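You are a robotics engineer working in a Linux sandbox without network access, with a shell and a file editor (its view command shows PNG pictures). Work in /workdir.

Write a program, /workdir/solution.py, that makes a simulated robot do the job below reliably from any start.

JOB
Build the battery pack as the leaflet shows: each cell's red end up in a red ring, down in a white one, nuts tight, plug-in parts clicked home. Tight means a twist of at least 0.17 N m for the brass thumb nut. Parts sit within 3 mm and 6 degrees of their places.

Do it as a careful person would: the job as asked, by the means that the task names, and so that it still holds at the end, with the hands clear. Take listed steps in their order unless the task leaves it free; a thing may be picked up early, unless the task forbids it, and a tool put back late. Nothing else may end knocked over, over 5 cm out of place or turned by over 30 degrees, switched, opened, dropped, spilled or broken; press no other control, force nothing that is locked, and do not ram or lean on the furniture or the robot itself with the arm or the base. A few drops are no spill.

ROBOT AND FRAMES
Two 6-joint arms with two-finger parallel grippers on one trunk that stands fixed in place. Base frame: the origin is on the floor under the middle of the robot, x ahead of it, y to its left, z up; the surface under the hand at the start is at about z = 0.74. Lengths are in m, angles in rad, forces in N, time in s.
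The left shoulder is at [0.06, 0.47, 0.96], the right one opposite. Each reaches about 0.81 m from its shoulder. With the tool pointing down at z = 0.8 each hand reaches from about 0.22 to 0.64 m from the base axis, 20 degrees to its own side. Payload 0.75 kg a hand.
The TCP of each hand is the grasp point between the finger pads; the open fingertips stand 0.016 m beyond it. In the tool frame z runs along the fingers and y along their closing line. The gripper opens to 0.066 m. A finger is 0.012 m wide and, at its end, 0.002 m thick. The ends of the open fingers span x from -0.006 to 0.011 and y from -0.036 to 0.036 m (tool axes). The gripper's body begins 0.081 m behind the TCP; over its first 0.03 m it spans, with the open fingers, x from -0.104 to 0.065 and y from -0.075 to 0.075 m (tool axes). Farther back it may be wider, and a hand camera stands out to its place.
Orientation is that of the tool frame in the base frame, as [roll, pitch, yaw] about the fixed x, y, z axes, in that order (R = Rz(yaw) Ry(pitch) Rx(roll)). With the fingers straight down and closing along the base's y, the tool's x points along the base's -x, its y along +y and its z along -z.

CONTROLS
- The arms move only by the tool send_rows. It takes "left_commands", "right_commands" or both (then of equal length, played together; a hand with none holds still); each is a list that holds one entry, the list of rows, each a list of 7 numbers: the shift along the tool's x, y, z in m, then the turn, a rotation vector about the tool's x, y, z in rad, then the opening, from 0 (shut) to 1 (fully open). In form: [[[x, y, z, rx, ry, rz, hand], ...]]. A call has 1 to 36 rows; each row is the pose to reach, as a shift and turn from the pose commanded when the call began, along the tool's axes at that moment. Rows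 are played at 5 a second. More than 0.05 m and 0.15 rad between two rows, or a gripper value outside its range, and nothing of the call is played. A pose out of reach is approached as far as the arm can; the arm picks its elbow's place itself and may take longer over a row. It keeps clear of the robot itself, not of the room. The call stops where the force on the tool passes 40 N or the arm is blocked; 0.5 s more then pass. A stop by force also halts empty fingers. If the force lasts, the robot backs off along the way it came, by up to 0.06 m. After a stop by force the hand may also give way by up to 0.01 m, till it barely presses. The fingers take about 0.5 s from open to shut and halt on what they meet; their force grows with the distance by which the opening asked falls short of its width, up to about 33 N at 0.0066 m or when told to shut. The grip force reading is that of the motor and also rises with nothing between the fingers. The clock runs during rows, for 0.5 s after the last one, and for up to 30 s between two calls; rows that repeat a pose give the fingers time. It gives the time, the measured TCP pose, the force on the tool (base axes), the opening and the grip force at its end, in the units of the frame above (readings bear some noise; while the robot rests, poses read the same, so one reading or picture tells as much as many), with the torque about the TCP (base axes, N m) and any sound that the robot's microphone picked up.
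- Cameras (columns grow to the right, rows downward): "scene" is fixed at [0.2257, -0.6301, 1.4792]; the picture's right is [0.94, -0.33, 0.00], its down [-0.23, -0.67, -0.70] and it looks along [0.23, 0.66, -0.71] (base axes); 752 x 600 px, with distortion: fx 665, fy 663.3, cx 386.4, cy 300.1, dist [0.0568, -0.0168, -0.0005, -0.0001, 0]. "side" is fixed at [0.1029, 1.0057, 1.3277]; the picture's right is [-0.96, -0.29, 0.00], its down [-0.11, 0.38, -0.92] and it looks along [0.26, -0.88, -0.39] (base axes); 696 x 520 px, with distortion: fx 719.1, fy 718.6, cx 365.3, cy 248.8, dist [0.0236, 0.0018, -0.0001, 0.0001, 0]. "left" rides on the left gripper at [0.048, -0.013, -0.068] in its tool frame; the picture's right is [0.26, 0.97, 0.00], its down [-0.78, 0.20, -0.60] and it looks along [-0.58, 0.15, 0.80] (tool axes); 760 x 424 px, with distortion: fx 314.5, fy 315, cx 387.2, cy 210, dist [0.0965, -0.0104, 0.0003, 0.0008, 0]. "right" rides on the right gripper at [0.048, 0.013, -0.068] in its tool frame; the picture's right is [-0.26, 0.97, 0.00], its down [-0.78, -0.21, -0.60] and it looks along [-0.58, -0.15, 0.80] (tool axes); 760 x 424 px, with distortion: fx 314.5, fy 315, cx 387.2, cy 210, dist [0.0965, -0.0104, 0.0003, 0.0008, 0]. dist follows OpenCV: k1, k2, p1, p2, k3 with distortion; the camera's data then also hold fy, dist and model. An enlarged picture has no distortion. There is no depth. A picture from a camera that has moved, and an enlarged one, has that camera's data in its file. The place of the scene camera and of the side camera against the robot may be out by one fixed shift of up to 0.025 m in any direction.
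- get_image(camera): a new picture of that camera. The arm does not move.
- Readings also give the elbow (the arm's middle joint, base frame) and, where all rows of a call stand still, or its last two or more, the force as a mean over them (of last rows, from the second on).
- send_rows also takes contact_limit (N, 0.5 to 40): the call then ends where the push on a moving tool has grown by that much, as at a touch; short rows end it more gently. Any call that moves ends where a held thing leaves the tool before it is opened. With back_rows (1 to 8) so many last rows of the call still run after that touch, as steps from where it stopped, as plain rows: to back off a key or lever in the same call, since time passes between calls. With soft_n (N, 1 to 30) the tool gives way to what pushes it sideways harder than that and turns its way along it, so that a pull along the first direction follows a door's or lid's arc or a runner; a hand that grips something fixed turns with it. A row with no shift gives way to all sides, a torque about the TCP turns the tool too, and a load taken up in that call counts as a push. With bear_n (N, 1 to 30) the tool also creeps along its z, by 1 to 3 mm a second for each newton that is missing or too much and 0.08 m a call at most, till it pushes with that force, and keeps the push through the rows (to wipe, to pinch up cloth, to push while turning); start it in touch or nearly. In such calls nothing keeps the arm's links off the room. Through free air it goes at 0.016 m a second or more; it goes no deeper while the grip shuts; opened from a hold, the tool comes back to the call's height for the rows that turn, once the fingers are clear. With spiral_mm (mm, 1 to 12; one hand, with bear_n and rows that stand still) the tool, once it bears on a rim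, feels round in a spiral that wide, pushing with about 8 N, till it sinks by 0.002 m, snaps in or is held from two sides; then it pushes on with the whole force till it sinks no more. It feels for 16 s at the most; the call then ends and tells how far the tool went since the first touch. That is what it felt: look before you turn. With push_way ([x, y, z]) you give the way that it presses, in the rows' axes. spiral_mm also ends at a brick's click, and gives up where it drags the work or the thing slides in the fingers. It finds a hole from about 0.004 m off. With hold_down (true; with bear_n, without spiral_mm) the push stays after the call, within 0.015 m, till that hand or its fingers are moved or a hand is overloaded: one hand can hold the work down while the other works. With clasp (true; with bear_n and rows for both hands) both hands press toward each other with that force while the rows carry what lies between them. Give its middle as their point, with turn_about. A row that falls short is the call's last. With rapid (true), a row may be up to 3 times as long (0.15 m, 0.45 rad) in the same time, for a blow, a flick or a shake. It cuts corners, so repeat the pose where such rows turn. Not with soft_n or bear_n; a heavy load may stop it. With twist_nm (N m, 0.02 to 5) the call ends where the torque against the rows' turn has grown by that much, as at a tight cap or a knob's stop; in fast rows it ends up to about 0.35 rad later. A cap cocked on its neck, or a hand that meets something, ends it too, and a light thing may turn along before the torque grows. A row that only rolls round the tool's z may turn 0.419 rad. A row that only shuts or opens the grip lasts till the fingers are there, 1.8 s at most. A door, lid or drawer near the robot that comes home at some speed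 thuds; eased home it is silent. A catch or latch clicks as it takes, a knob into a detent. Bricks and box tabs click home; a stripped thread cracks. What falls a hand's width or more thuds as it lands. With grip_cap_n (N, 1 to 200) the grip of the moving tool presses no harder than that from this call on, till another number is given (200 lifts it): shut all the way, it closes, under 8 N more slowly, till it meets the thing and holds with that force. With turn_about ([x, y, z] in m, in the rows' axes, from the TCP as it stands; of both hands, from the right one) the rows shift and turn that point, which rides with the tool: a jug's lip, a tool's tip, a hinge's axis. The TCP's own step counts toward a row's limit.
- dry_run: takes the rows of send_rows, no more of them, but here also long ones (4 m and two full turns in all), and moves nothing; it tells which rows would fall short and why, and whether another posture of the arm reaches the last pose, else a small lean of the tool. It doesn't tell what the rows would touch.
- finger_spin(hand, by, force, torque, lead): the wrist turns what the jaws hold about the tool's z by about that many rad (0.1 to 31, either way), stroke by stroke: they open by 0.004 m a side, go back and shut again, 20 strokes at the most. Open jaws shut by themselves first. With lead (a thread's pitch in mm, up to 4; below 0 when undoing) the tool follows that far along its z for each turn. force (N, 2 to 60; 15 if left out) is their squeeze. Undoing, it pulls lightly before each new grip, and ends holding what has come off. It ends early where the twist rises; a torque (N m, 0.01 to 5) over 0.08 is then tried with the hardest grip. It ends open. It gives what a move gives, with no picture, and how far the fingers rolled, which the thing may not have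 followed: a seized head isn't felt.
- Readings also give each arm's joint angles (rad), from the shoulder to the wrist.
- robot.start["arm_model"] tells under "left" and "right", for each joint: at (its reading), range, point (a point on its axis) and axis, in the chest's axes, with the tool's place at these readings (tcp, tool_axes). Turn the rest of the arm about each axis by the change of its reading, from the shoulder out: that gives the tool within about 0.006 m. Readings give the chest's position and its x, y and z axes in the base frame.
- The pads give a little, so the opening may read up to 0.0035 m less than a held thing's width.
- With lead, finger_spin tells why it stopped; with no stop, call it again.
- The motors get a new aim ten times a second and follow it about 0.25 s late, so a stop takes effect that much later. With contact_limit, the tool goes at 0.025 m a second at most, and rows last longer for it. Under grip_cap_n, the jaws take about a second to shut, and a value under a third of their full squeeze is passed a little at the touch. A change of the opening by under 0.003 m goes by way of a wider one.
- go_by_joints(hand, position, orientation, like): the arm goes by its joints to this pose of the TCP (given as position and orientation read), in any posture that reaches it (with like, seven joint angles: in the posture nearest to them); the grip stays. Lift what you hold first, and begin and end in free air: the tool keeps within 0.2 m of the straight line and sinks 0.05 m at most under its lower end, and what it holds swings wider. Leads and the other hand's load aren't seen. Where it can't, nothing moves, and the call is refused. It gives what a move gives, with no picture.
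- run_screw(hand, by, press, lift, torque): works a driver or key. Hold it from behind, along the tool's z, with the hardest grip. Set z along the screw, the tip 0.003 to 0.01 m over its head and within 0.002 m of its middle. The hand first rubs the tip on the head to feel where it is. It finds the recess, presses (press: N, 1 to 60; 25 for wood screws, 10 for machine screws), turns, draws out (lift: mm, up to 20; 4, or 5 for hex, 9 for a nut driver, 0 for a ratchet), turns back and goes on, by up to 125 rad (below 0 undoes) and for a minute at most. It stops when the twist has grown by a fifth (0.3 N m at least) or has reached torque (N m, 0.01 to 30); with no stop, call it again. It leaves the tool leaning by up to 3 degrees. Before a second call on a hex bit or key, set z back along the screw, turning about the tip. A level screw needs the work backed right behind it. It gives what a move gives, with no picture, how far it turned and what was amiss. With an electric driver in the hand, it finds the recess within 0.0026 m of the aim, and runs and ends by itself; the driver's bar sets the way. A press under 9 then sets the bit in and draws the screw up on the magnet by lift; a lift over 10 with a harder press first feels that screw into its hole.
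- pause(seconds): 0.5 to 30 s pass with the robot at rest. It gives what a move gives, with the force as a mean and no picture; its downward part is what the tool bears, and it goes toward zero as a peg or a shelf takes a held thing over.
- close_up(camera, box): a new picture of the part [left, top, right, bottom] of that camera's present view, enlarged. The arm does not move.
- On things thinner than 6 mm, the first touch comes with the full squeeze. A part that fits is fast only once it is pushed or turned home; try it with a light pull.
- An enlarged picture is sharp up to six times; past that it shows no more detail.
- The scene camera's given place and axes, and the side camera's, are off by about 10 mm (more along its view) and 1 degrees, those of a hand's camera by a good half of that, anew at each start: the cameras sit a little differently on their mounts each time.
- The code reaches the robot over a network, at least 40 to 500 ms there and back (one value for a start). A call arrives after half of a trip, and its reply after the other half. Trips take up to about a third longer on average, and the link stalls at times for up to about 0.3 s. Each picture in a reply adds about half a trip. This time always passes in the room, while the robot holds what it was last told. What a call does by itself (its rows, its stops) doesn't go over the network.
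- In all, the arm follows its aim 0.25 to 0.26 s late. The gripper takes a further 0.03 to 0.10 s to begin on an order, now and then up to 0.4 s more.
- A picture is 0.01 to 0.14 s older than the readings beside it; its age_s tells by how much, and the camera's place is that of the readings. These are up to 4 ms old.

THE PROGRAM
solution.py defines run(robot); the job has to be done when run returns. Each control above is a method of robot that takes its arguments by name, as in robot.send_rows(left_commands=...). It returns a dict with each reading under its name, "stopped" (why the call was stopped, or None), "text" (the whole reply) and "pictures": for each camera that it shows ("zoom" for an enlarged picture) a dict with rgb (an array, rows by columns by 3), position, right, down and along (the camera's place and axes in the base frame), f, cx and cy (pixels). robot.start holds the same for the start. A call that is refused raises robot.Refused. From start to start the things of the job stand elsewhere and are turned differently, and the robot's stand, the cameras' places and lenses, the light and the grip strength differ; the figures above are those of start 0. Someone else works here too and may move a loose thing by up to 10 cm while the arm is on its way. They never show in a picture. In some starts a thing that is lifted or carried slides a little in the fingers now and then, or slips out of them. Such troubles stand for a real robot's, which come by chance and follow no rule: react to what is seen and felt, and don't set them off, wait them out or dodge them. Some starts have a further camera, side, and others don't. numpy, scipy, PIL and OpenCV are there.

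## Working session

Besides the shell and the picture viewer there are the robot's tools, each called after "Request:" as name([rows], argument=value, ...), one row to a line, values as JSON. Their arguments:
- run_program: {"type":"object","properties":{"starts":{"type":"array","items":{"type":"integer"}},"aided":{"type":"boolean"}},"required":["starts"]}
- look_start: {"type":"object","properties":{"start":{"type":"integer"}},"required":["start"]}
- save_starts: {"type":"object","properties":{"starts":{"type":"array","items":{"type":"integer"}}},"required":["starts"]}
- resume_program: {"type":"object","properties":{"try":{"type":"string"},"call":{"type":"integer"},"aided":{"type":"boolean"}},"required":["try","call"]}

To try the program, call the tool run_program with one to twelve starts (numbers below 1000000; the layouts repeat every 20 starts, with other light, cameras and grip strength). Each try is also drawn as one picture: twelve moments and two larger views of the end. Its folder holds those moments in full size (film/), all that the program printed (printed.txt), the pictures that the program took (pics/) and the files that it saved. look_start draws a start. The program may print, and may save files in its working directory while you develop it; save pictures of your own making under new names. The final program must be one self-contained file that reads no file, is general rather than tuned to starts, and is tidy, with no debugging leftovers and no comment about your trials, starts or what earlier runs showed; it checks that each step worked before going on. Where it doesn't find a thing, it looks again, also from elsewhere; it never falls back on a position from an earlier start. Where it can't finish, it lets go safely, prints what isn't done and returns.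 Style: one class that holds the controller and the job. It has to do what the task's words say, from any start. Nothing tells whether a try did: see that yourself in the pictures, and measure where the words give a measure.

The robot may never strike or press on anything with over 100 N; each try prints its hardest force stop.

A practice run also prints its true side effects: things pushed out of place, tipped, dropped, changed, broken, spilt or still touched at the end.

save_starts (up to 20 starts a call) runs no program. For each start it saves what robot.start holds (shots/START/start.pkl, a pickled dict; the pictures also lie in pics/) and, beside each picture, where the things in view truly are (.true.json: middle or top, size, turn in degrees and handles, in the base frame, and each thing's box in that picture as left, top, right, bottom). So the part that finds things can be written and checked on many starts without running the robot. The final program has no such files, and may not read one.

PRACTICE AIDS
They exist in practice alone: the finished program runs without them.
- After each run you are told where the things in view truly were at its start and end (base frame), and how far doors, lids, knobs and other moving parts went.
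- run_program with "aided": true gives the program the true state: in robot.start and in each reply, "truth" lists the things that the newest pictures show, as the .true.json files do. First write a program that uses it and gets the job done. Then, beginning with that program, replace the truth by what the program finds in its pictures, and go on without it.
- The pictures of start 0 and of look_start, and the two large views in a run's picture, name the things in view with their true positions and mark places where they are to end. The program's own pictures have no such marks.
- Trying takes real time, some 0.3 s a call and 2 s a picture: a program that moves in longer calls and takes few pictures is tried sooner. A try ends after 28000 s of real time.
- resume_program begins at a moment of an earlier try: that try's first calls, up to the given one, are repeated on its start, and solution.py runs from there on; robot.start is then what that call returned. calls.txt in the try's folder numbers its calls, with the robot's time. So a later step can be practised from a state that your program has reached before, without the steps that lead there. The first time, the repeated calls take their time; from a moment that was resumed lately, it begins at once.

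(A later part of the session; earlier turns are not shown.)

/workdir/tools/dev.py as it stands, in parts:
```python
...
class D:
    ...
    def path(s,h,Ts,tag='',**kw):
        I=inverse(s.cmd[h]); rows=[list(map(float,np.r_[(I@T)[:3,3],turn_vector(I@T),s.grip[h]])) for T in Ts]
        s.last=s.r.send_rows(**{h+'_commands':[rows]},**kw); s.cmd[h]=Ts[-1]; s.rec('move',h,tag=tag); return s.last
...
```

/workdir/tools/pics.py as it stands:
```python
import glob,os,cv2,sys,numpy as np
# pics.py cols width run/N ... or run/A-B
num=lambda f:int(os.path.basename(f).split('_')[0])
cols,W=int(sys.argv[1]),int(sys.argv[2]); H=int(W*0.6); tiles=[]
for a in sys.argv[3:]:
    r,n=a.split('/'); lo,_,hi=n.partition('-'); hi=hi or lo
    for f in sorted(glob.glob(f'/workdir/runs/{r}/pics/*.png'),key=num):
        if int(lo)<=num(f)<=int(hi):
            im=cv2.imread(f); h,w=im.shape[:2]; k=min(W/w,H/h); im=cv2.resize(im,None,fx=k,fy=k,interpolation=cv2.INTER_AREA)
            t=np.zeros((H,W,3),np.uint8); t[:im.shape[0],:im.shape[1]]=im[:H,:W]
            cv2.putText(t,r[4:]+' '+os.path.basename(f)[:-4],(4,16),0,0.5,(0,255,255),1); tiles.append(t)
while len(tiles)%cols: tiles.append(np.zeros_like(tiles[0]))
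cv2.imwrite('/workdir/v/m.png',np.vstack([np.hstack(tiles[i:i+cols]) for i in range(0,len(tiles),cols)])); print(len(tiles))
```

```bash
cd /workdir; grep -n "^class \|^def \|    def " solution.py | cut -c1-110
```

```text
17:def turn(vector):
21:def turn_vector(matrix):
25:def squared(axes):
31:def frame(position=(0, 0, 0), axes=None):
39:def upright(position, yaw):
43:def raised(pose, height):
47:def inverse(pose):
51:def place(pose, points):
55:def length(vector):
59:def unit(vector):
63:def bearing(vector):
67:def wrapped(angle):
71:def motion(step, pivot):
77:def steps(change, pivot):
82:def offset(start, end):
87:def leeway(shifts, turns, axes=np.eye(3)):
107:def disc(diameter, x=0, y=0):
111:def oblong(long_side, short_side, x=0, y=0, corner=0):
115:def rim(shape, spacing):
132:def solid(paint, shape, bottom, top, holes=(), edges="top bottom walls holes"):
137:def mark(paint, shape, height, holes=()):
141:def model(spacing, *solids):
163:def holder_model(ring_paints):
214:def holds(width, places, bearings, drawback=0):
235:def fitting(base, turns, entry, points):
257:def corners(body):
261:def clearance(points, bodies):
277:def make_view(picture):
294:def project(view, points):
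299:def rays(view, pixels):
305:def on_level(view, pixels, height):
310:def in_sight(view, pixels, margin=2):
317:def sample(image, pixels):
325:def crossing(shape, origin, ways):
339:def cast(view, pixels, bodies):
366:def contours(model, eye):
387:def expected_edges(view, bodies, others):
411:def chosen(edges, keep):
415:def unlikeness(colours, paints):
421:def find_edges(view, edges, reach):
449:def pixel_rates(view, points, normals, pivot):
457:def shifted(bodies, change):
461:def slope_field(view, shrink, reach, paint):
469:def best_shift(edges, reach, slopes, shrink, paint):
486:def search(view, bodies, others, pivot, doubt):
512:def align(view, bodies, others, pivot, spread, doubt=None):
549:def pointing(position, yaw, tilt):
554:def cell_hold(tilt):
559:def make_chain(description, chest):
573:def forward(chain, angles):
580:def joint_angles(chain, tool):
591:def ease(chain, angles):
597:def error_frames(chain, errors):
602:def hand_pose(chain, errors, angles):
607:def hand_angles(chain, errors, pose):
612:def box_points(low, high, spacing):
631:def on_finger(points, side, width):
635:def hand_points(width):
645:def finger_edges(view, pose, width, sides=(1, -1)):
664:def fit_fingers(view, width):
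687:def hide_fingers(view, pose, width, sides):
698:def colours_at(view, points):
705:def circle(diameter, x, y, z):
710:def redness(colours):
714:def red_end(view, cell):
724:def greenness(view):
731:def covered(view, votes, points):
740:def pin_contrast(view, pose):
749:def fit_probe(views, hand, grip):
753:    def moved(change):
756:    def cost(change):
761:    def refined(change):
772:def from_above(view, height):
782:def holder_guess(view, level):
799:def read_holder(view, pose):
801:    def yellowness(trial):
827:def sightings(view, kind, level, mat):
878:class PackBuilder:
881:    def __init__(self, robot):
897:    def call(self, control, **arguments):
904:    def check_loads(self):
910:    def forget(self, part, why):
916:    def take_readings(self, reply):
923:    def update_pose(self, arm, tool):
929:    def other(self, arm):
932:    def angles_for(self, arm, pose):
935:    def ease_at(self, arm, *poses):
938:    def send(self, arm, aims, **options):
952:    def take_aim(self, arm):
959:    def led(self, arm, angles):
963:    def drive(self, arm, path, learning=1.0, **options):
975:    def line(self, start, end, stride, swing=None):
981:    def sweep(self, arm, start, end, stride):
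990:    def glide(self, arm, goal, stride=6 * MM, **options):
994:    def correction(self, arm, goal, points, back):
996:        def misses(pose):
1004:    def close_in(self, arm, goal, least, points=np.zeros((1, 3)), back=EZ, most=25 * MM, patience=2):
1008:        def gap_left():
1026:    def set_opening(self, arm, width):
1030:    def rest(self, arm, width=None, **options):
1038:    def bodies(self, *but):
1042:    def room(self, pose, points, *but):
1050:    def outline(self, arm):
1055:    def travel(self, arm, goal, alone=True):
1081:    def rise(self, arm, height=RISE):
1087:    def park(self, arm):
1093:    def outward(self, arm, point):
1096:    def vantage(self, arm, point, yaw, tilt, distance, aside=0):
1103:    def face(self, arm, point, yaws, distance, least_tilt=0, alone=True):
1115:    def look(self, arm, points=None, margin=10 * MM):
1140:    def fit(self, view, bodies, spread, doubt=None, pivot=None, least=0.45):
1152:    def find_camera(self, arm):
1167:    def spots(self, near=None):
1173:    def find_holder(self):
1188:    def calibrate(self, arm, number):
1220:    def solve_errors(self, arm, sights):
1225:        def misses(scaled):
1239:    def missing(self, kind):
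1242:    def examine(self, arm, part):
1254:    def survey(self, arm):
1272:    def search_parts(self, kinds, near=None):
1283:    def prepare(self):
1293:    def merit(self, arm, pose, width, part, strained=False):
1303:    def best_goal(self, arm, part, grip, width, targets, turning=False):
1314:    def grips(self, part, arm, tilt, strained=False, least=-np.inf):
1328:    def within_reach(self, part):
1331:    def best_hold(self, part, targets, turning=False, strained=False):
1345:    def hold_for(self, part, seat):
1360:    def locate(self, arm, part):
1368:    def squeeze(self, arm, part, width, grip):
1376:    def pick(self, part, hold, set_down=None):
1387:    def let_go(self, arm, room):
1394:    def check_grip(self, arm, view, shifts=(2, 1, 2), turns=(1.5, 5, 1.5)):
1405:    def put_down(self, arm):
1416:    def free_poses(self, part, spot, axes):
1422:    def relay(self, part, seat):
1443:    def take(self, seat):
1458:    def fetch(self, seat):
1471:    def move_pack(self, change, *but):
1475:    def way_aside(self, part):
1490:    def draw_pack(self, distance):
1512:    def draw_back(self):
1514:        def astray():
1524:    def read_cell(self, cell):
1537:    def hand_over(self, seat):
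1541:        def worth(tilt):
1545:        def hold():
1570:    def list_seats(self):
1578:    def loose(self, kind):
1581:    def pack(self, *but):
1584:    def base(self, kind):
1588:    def targets(self, seat):
1592:    def nearest_target(self, seat, part):
1597:    def sight_seat(self, view, seat, part, needed=True):
1613:    def look_at_seat(self, arm, seat, part):
1619:    def side_view(self, arm, seat):
1631:    def line_up(self, arm, seat, needed=True):
1654:    def insert(self, arm, seat):
1674:    def lower(self, arm, seat, aim, points):
1682:    def inspect(self, arm, seat, part):
1698:    def leave(self, arm, seat):
1712:    def swing(self, arm, hand, nut, start, end, shift=np.zeros(3), hop=0, **options):
1723:    def stroke(self, arm, seat, nut, push=0, **options):
1729:    def start_nut(self, arm, seat, aim, points):
1740:    def sight_nut(self, arm, seat):
1750:    def regrips(self, seat):
1776:    def turn_nut(self, arm, seat, **options):
1786:    def run_down(self, seat):
1798:    def tighten(self, seat, twists):
1808:    def bear_down(self, arm, force, rows, **options):
1815:    def plug_in(self, arm, seat, aim, points):
1819:        def miss():
1837:    def fill(self, seat):
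1842:    def withdraw(self, arm):
1848:    def find_pack(self):
1862:    def recover(self):
1869:    def persist(self, step, *arguments):
1881:    def clear_hand(self, arm):
1894:    def fasten(self, nuts):
1902:    def assemble(self):
1911:    def build(self):
1928:def run(robot):
```

```bash
cd /workdir; python3 tools/pics.py 4 450 047_start104/044-060 047_start104/425-521
```

```text
24
```

View /workdir/v/m.png

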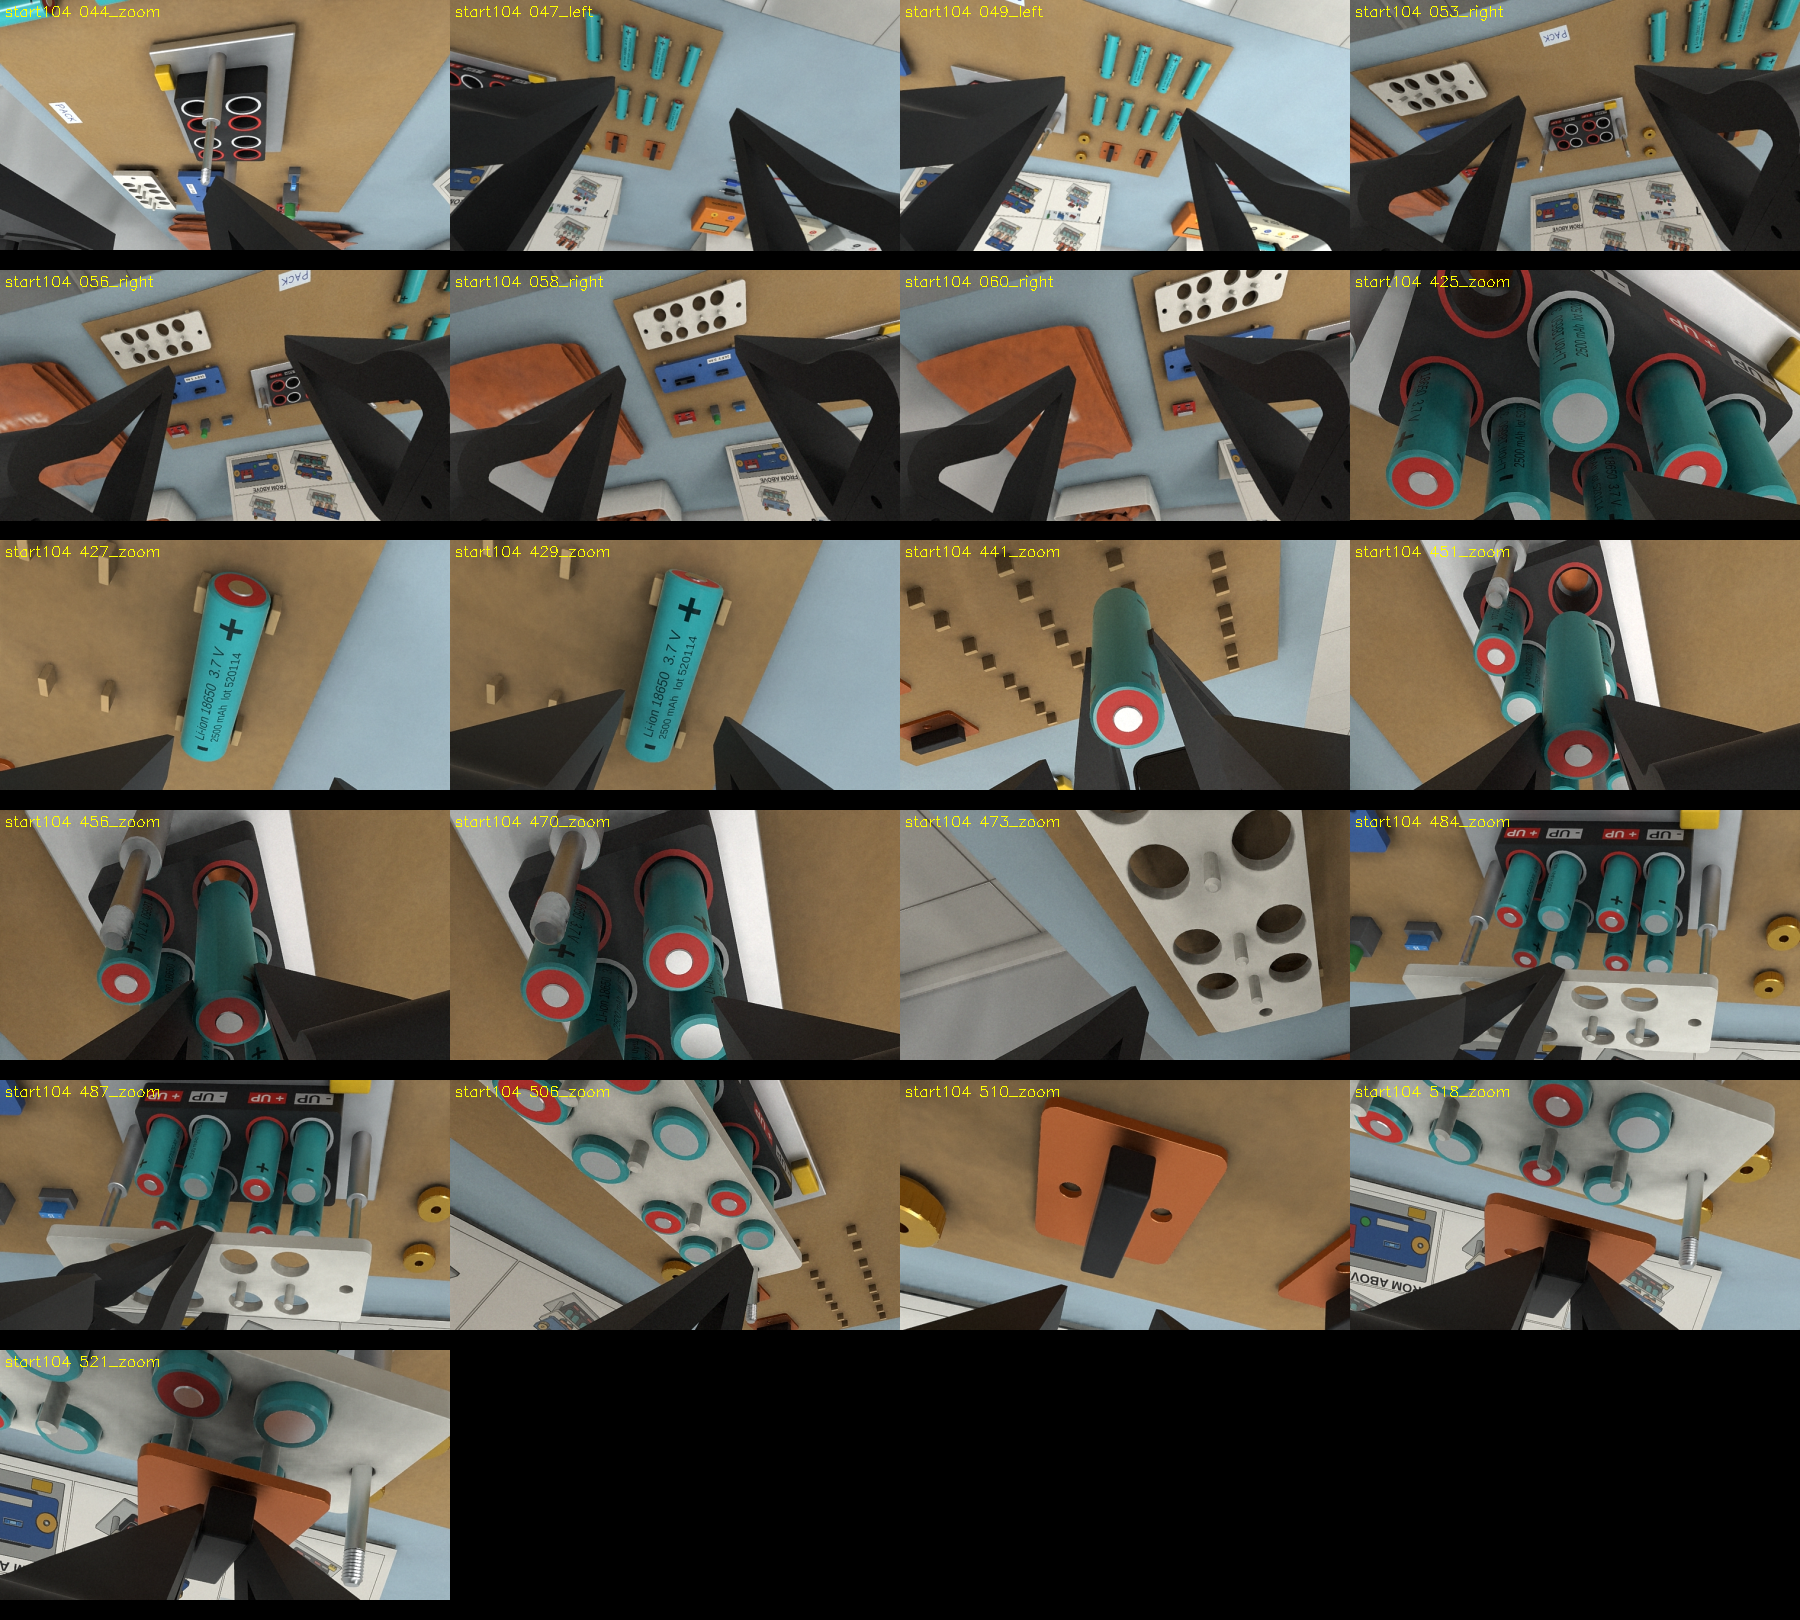

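```bash
cd /workdir; cat > tools/pregrid.py <<'E'
import glob,os,cv2,sys,numpy as np
num=lambda f:int(os.path.basename(f).split('_')[0])
out=[]
for r in sorted(glob.glob('runs/047_*'),key=lambda s:int(s.split('start')[1])):
    fs=[f for f in sorted(glob.glob(r+'/pics/*zoom.png'),key=num) if num(f)>250]
    teal=[]
    for f in fs:
        h=cv2.cvtColor(cv2.resize(cv2.imread(f),(160,96)),cv2.COLOR_BGR2HSV)
        teal.append(((h[...,0]>80)&(h[...,0]<97)&(h[...,1]>120)&(h[...,2]>60)).mean())
        if len(teal)>1 and teal[-2]<0.004 and teal[-1]>0.03:
            out.append(os.path.basename(r)+'/%d'%num(f)); break
print(' '.join(out))
E
a=$(python3 tools/pregrid.py); echo $a; python3 tools/pics.py 3 640 $a
```

```text
047_start104/484 047_start209/499 047_start310/469 047_start411/471 047_start512/462 047_start613/516 047_start714/462 047_start815/457 047_start916/463 047_start1017/496
12
```

View /workdir/v/m.png

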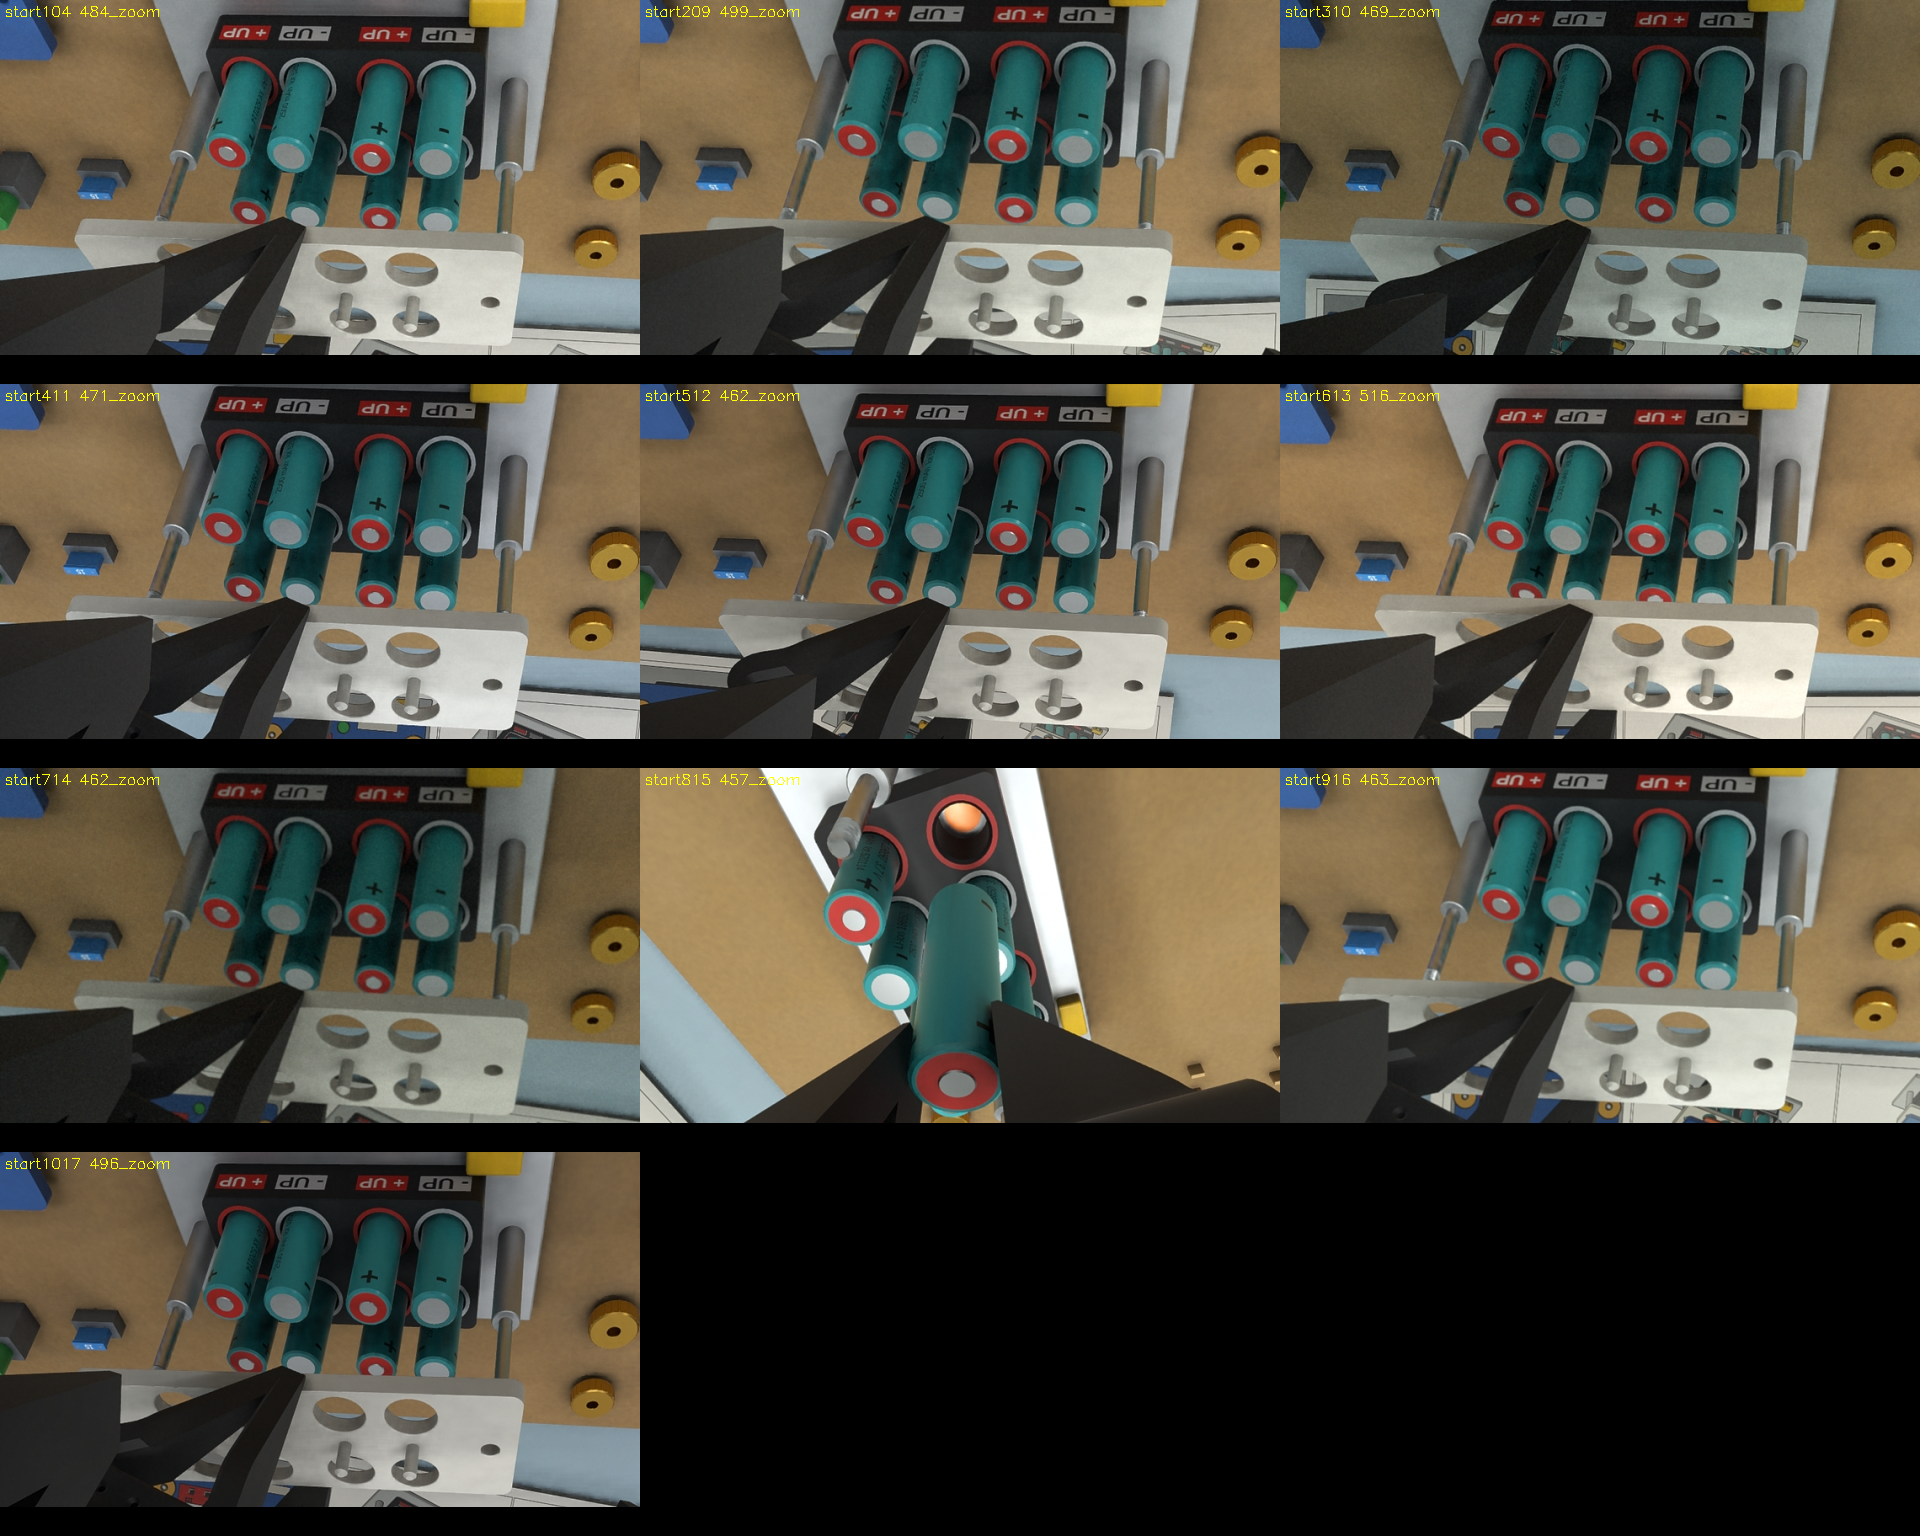

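```bash
cd /workdir; a=$(for r in $(ls -d runs/047_* | sort -t t -k3 -n); do n=$(ls $r/pics | grep zoom.png | sort -n | tail -1 | cut -d_ -f1); echo -n "$(basename $r)/$n "; done); echo $a; python3 tools/pics.py 4 490 047_start815/477-500 $a
```

```text
047_start104/1097 047_start209/1116 047_start310/1192 047_start411/1174 047_start512/1079 047_start613/1204 047_start714/1062 047_start815/1143 047_start916/1098 047_start1017/1130
16
```

View /workdir/v/m.png

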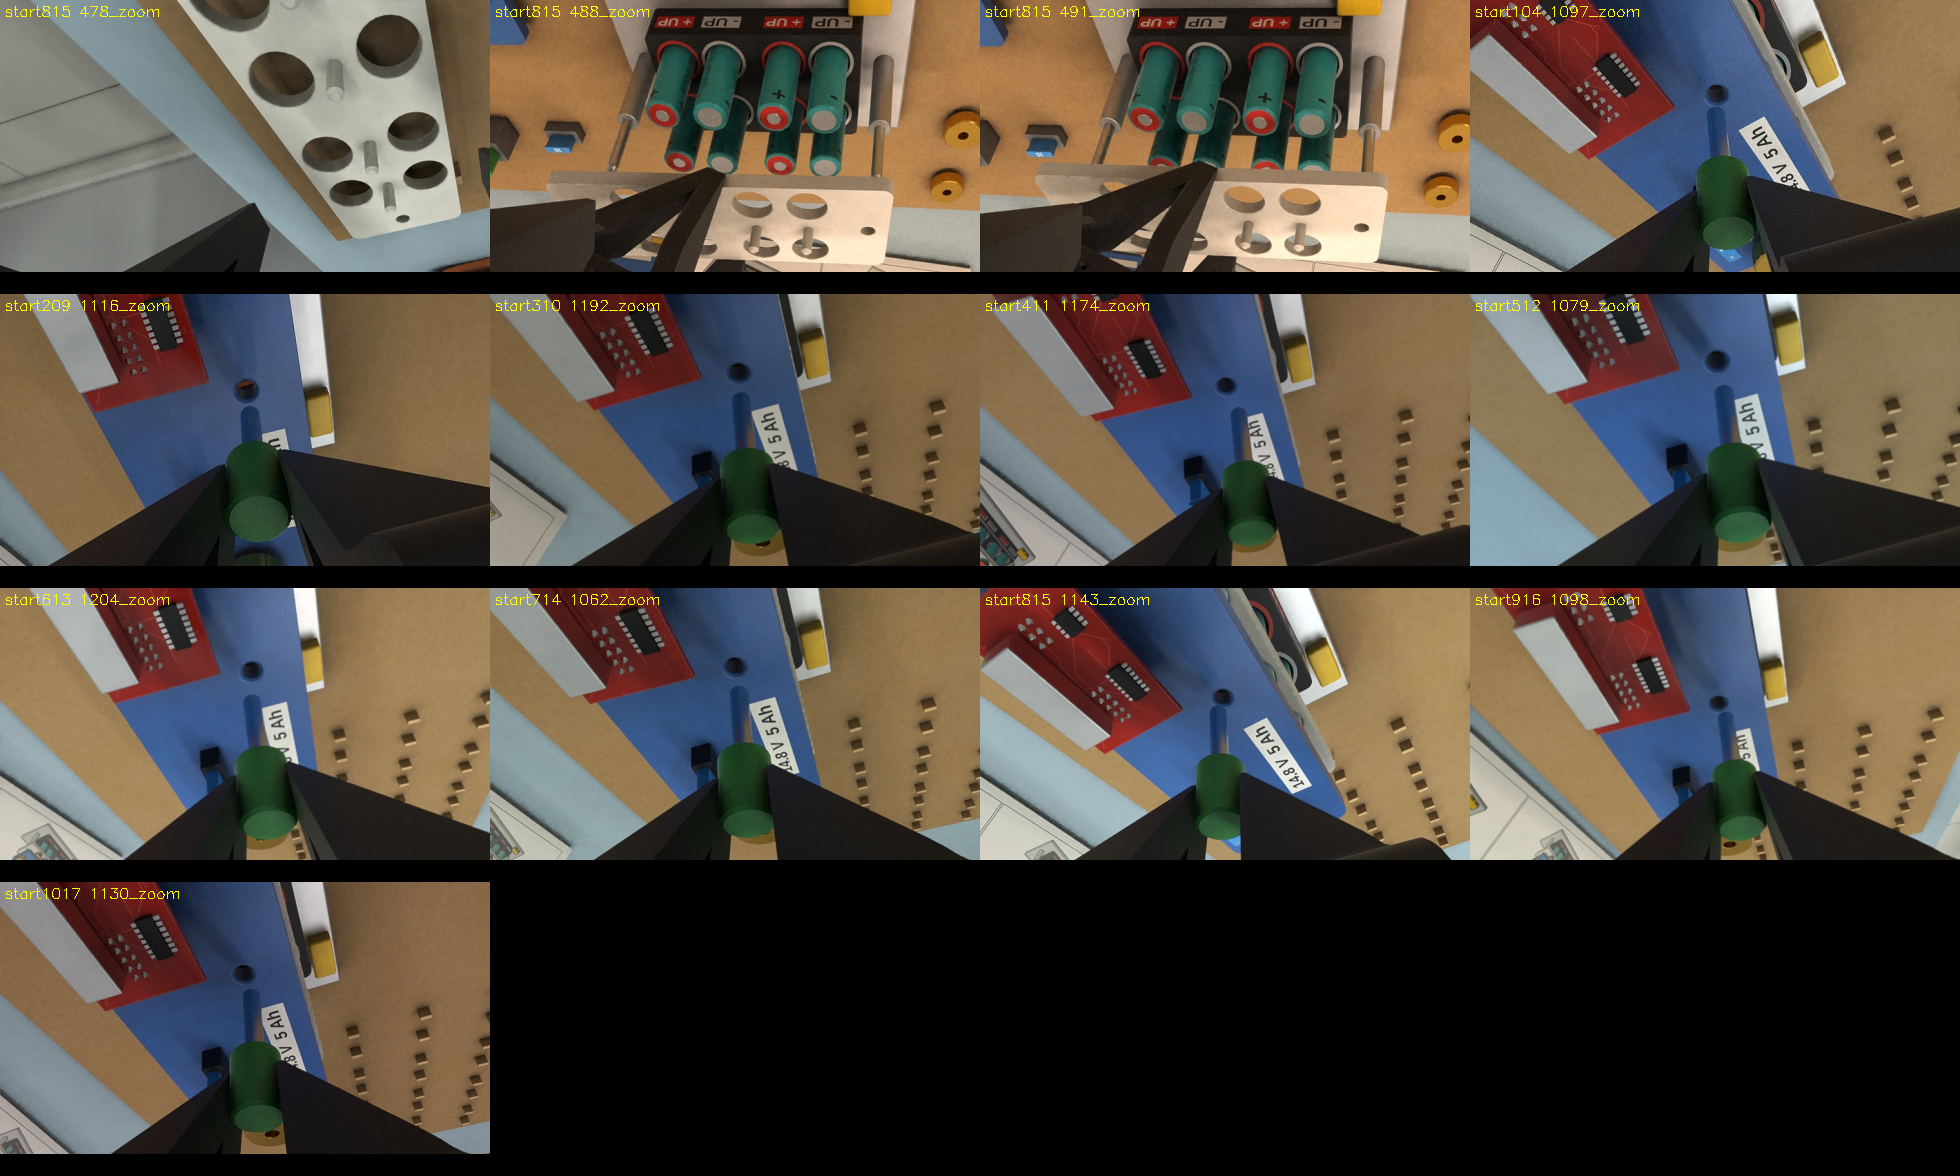

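```bash
cd /workdir; python3 -m py_compile solution.py && echo compiles; grep -n "open(\|imwrite\|pickle\|truth\|np.save\|np.load\|print(" solution.py; echo; grep -n "#" solution.py | head -30; echo; sed -n 1,16p solution.py; sed -n 1776,1841p solution.py; sed -n 1894,1930p solution.py
```

```text
compiles
1877:                print(f"Trouble: {trouble}.")
1917:            print(f"Stopped because {trouble}.")
1922:                print(f"The {arm.side} hand is not drawn back because {trouble}.")
1925:        print("The pack is built." if self.seats and not undone else "Not done: " + (", ".join(undone) or "all of it"))

15:# ---------------------------------------------------------------------------- rigid motions
93:# ---------------------------------------------------------------------------- the parts
204:# How high above the mat a part's frame lies in the supply, and what it rests on there (in its own frame).
251:# The seats that follow the cells', in the leaflet's order, each in the frame of what carries it (mm).
275:# ---------------------------------------------------------------------------- pictures
323:# ---------------------------------------------------------------------------- what a camera should see
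538:# ---------------------------------------------------------------------------- arms and hands
539:# An arm's six angles are the waist's bearing, the dips of shoulder and elbow, the forearm's roll, the
540:# wrist's dip and its roll. A hand's frame has the tool's axes and lies midway between the fingertips.
619:# One finger in mm, with y counted outwards from its pad.
640:# ---------------------------------------------------------------------------- finding things
813:# What gives a part away: hues (degrees), least saturation and brightness, the patch's height above the
814:# mat and its sides (mm).
855:# ---------------------------------------------------------------------------- the job
864:# The twist (N m) that ends each stroke on a nut that is nearly down; a weak grip slips before the higher ones.
869:# For each joint (rad): how far the command has to lead it against gravity, how far that varies in free air, the
870:# lead against friction, the step below which friction is left alone, and how freely it takes out a small miss.
895:    # ------------------------------------------------------------------------ readings and rows
1036:    # ------------------------------------------------------------------------ getting about
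1113:    # ------------------------------------------------------------------------ looking
1291:    # ------------------------------------------------------------------------ choosing grips
1358:    # ------------------------------------------------------------------------ picking up
1469:    # ------------------------------------------------------------------------ moving the pack
1522:    # ------------------------------------------------------------------------ cells
1568:    # ------------------------------------------------------------------------ setting in
1710:    # ------------------------------------------------------------------------ nuts
1806:    # ------------------------------------------------------------------------ plug-in parts
1835:    # ------------------------------------------------------------------------ the whole job

"""Builds the battery pack with two arms, guided by models of its parts fitted to the hand cameras' pictures."""

from types import SimpleNamespace as Record

import cv2
import numpy as np
from scipy.optimize import least_squares
from scipy.spatial.transform import Rotation

MM = 0.001
DEG = np.pi / 180
EX, EY, EZ = np.eye(3)


# ---------------------------------------------------------------------------- rigid motions

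    def turn_nut(self, arm, seat, **options):
        """Grip the nut, give it a stroke and let go; tells whether the stroke was stopped."""
        opening = arm.opening
        self.set_opening(arm, 0)
        if abs(arm.width - HOLDS["nut"][0][0]) > 3.5 * MM:
            raise RuntimeError("the fingers missed the nut")
        reply = self.stroke(arm, seat, seat.part, 2 * MM * (seat.height > 6 * MM), **options)
        self.set_opening(arm, opening)
        return bool(reply["stopped"])

    def run_down(self, seat):
        """Turn a started nut until it is seen just above the cover, or to sink no more close to it."""
        heights = []
        for arm in self.regrips(seat):
            heights.append(seat.height)
            stays = len(heights) > 8 and np.mean(heights[-9:-6]) - np.mean(heights[-3:]) < PITCH / 2
            if np.mean(heights[-2:]) < NEARLY_DOWN + stays * 1.2 * MM:
                return self.rise(arm)
            if len(heights) > 12 and np.mean(heights[-13:-10]) - np.mean(heights[-3:]) < PITCH:
                raise RuntimeError("the nut does not go down")
            self.turn_nut(arm, seat)

    def tighten(self, seat, twists):
        """Turn a nut that is down until one of the twists, each tried for one stroke, is reached."""
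        for twist, arm in zip(twists, self.regrips(seat)):
            seat.tight = self.turn_nut(arm, seat, twist_nm=twist)
            if seat.tight:
                break
        self.rise(arm)

    # ------------------------------------------------------------------------ plug-in parts

    def bear_down(self, arm, force, rows, **options):
        """Let the robot press the hand straight down with a force."""
        lower = forward(arm.chain, self.angles_for(arm, raised(arm.pose, -5 * MM)))
        way = unit((inverse(arm.tool) @ lower)[:3, 3])
        self.send(arm, [arm.sent] * rows, bear_n=force, push_way=way.tolist(), **options)
        arm.sent, arm.adrift = self.led(arm, arm.angles), True

    def plug_in(self, arm, seat, aim, points):
        """Bring a part right over its socket, let it feel its way in and press it; tells whether it clicked home.

        Pressing bends the arm aside, which can jam a long pin; one that sticks is steered on down its line."""
        def miss():
            return (place(arm.pose, points) - place(aim, points)).mean(0)

        clicks, entry = self.clicks, FITTINGS[seat.kind].entry
        for again in range(3):
            if again:
                self.rise(arm, 12 * MM)
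            self.close_in(arm, raised(aim, entry + 0.7 * MM), 2.5 * MM, points)
            if length(miss()[:2]) < 1.1 * MM:
                break
        self.bear_down(arm, 12, 2, spiral_mm=3)
        if self.clicks == clicks and length(miss()[:2]) < 3 * MM + 0.15 * entry and miss()[2] < entry - 2.5 * MM:
            self.close_in(arm, raised(aim, 2 * MM), 2.5 * MM, points, most=3 * MM, patience=4)
            self.bear_down(arm, 20, 12)
        return self.clicks > clicks

    # ------------------------------------------------------------------------ the whole job

    def fill(self, seat):
        arm = self.fetch(seat)
        self.insert(arm, seat)
        self.leave(arm, seat)

    def fasten(self, nuts):
        """Run both nuts down before either is tightened, so that the cover stays level; then check each once more."""
        for nut in nuts:
            self.persist(self.run_down, nut)
        for twists in (TWISTS + PROOFS, PROOFS):
            for nut in reversed(nuts):
                self.persist(self.tighten, nut, twists)

    def assemble(self):
        nuts = [seat for seat in self.seats if seat.kind == "nut"]
        for seat in self.seats:
            if seat.part is None:
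                self.persist(self.fill, seat)
                self.persist(self.draw_back)
            if seat is nuts[-1] and not seat.tight:
                self.fasten(nuts)

    def build(self):
        try:
            self.persist(self.prepare)
            self.seats, self.home = self.list_seats(), self.holder.pose
            self.assemble()
        except Exception as trouble:
            print(f"Stopped because {trouble}.")
        for arm in self.arms:
            try:
                self.clear_hand(arm)
            except Exception as trouble:
                print(f"The {arm.side} hand is not drawn back because {trouble}.")
        undone = [f"{seat.kind} not set in" for seat in self.seats if seat.part is None]
        undone += ["nut not proved tight" for seat in self.seats if seat.kind == "nut" and seat.part and not seat.tight]
        print("The pack is built." if self.seats and not undone else "Not done: " + (", ".join(undone) or "all of it"))


def run(robot):
    PackBuilder(robot).build()
```

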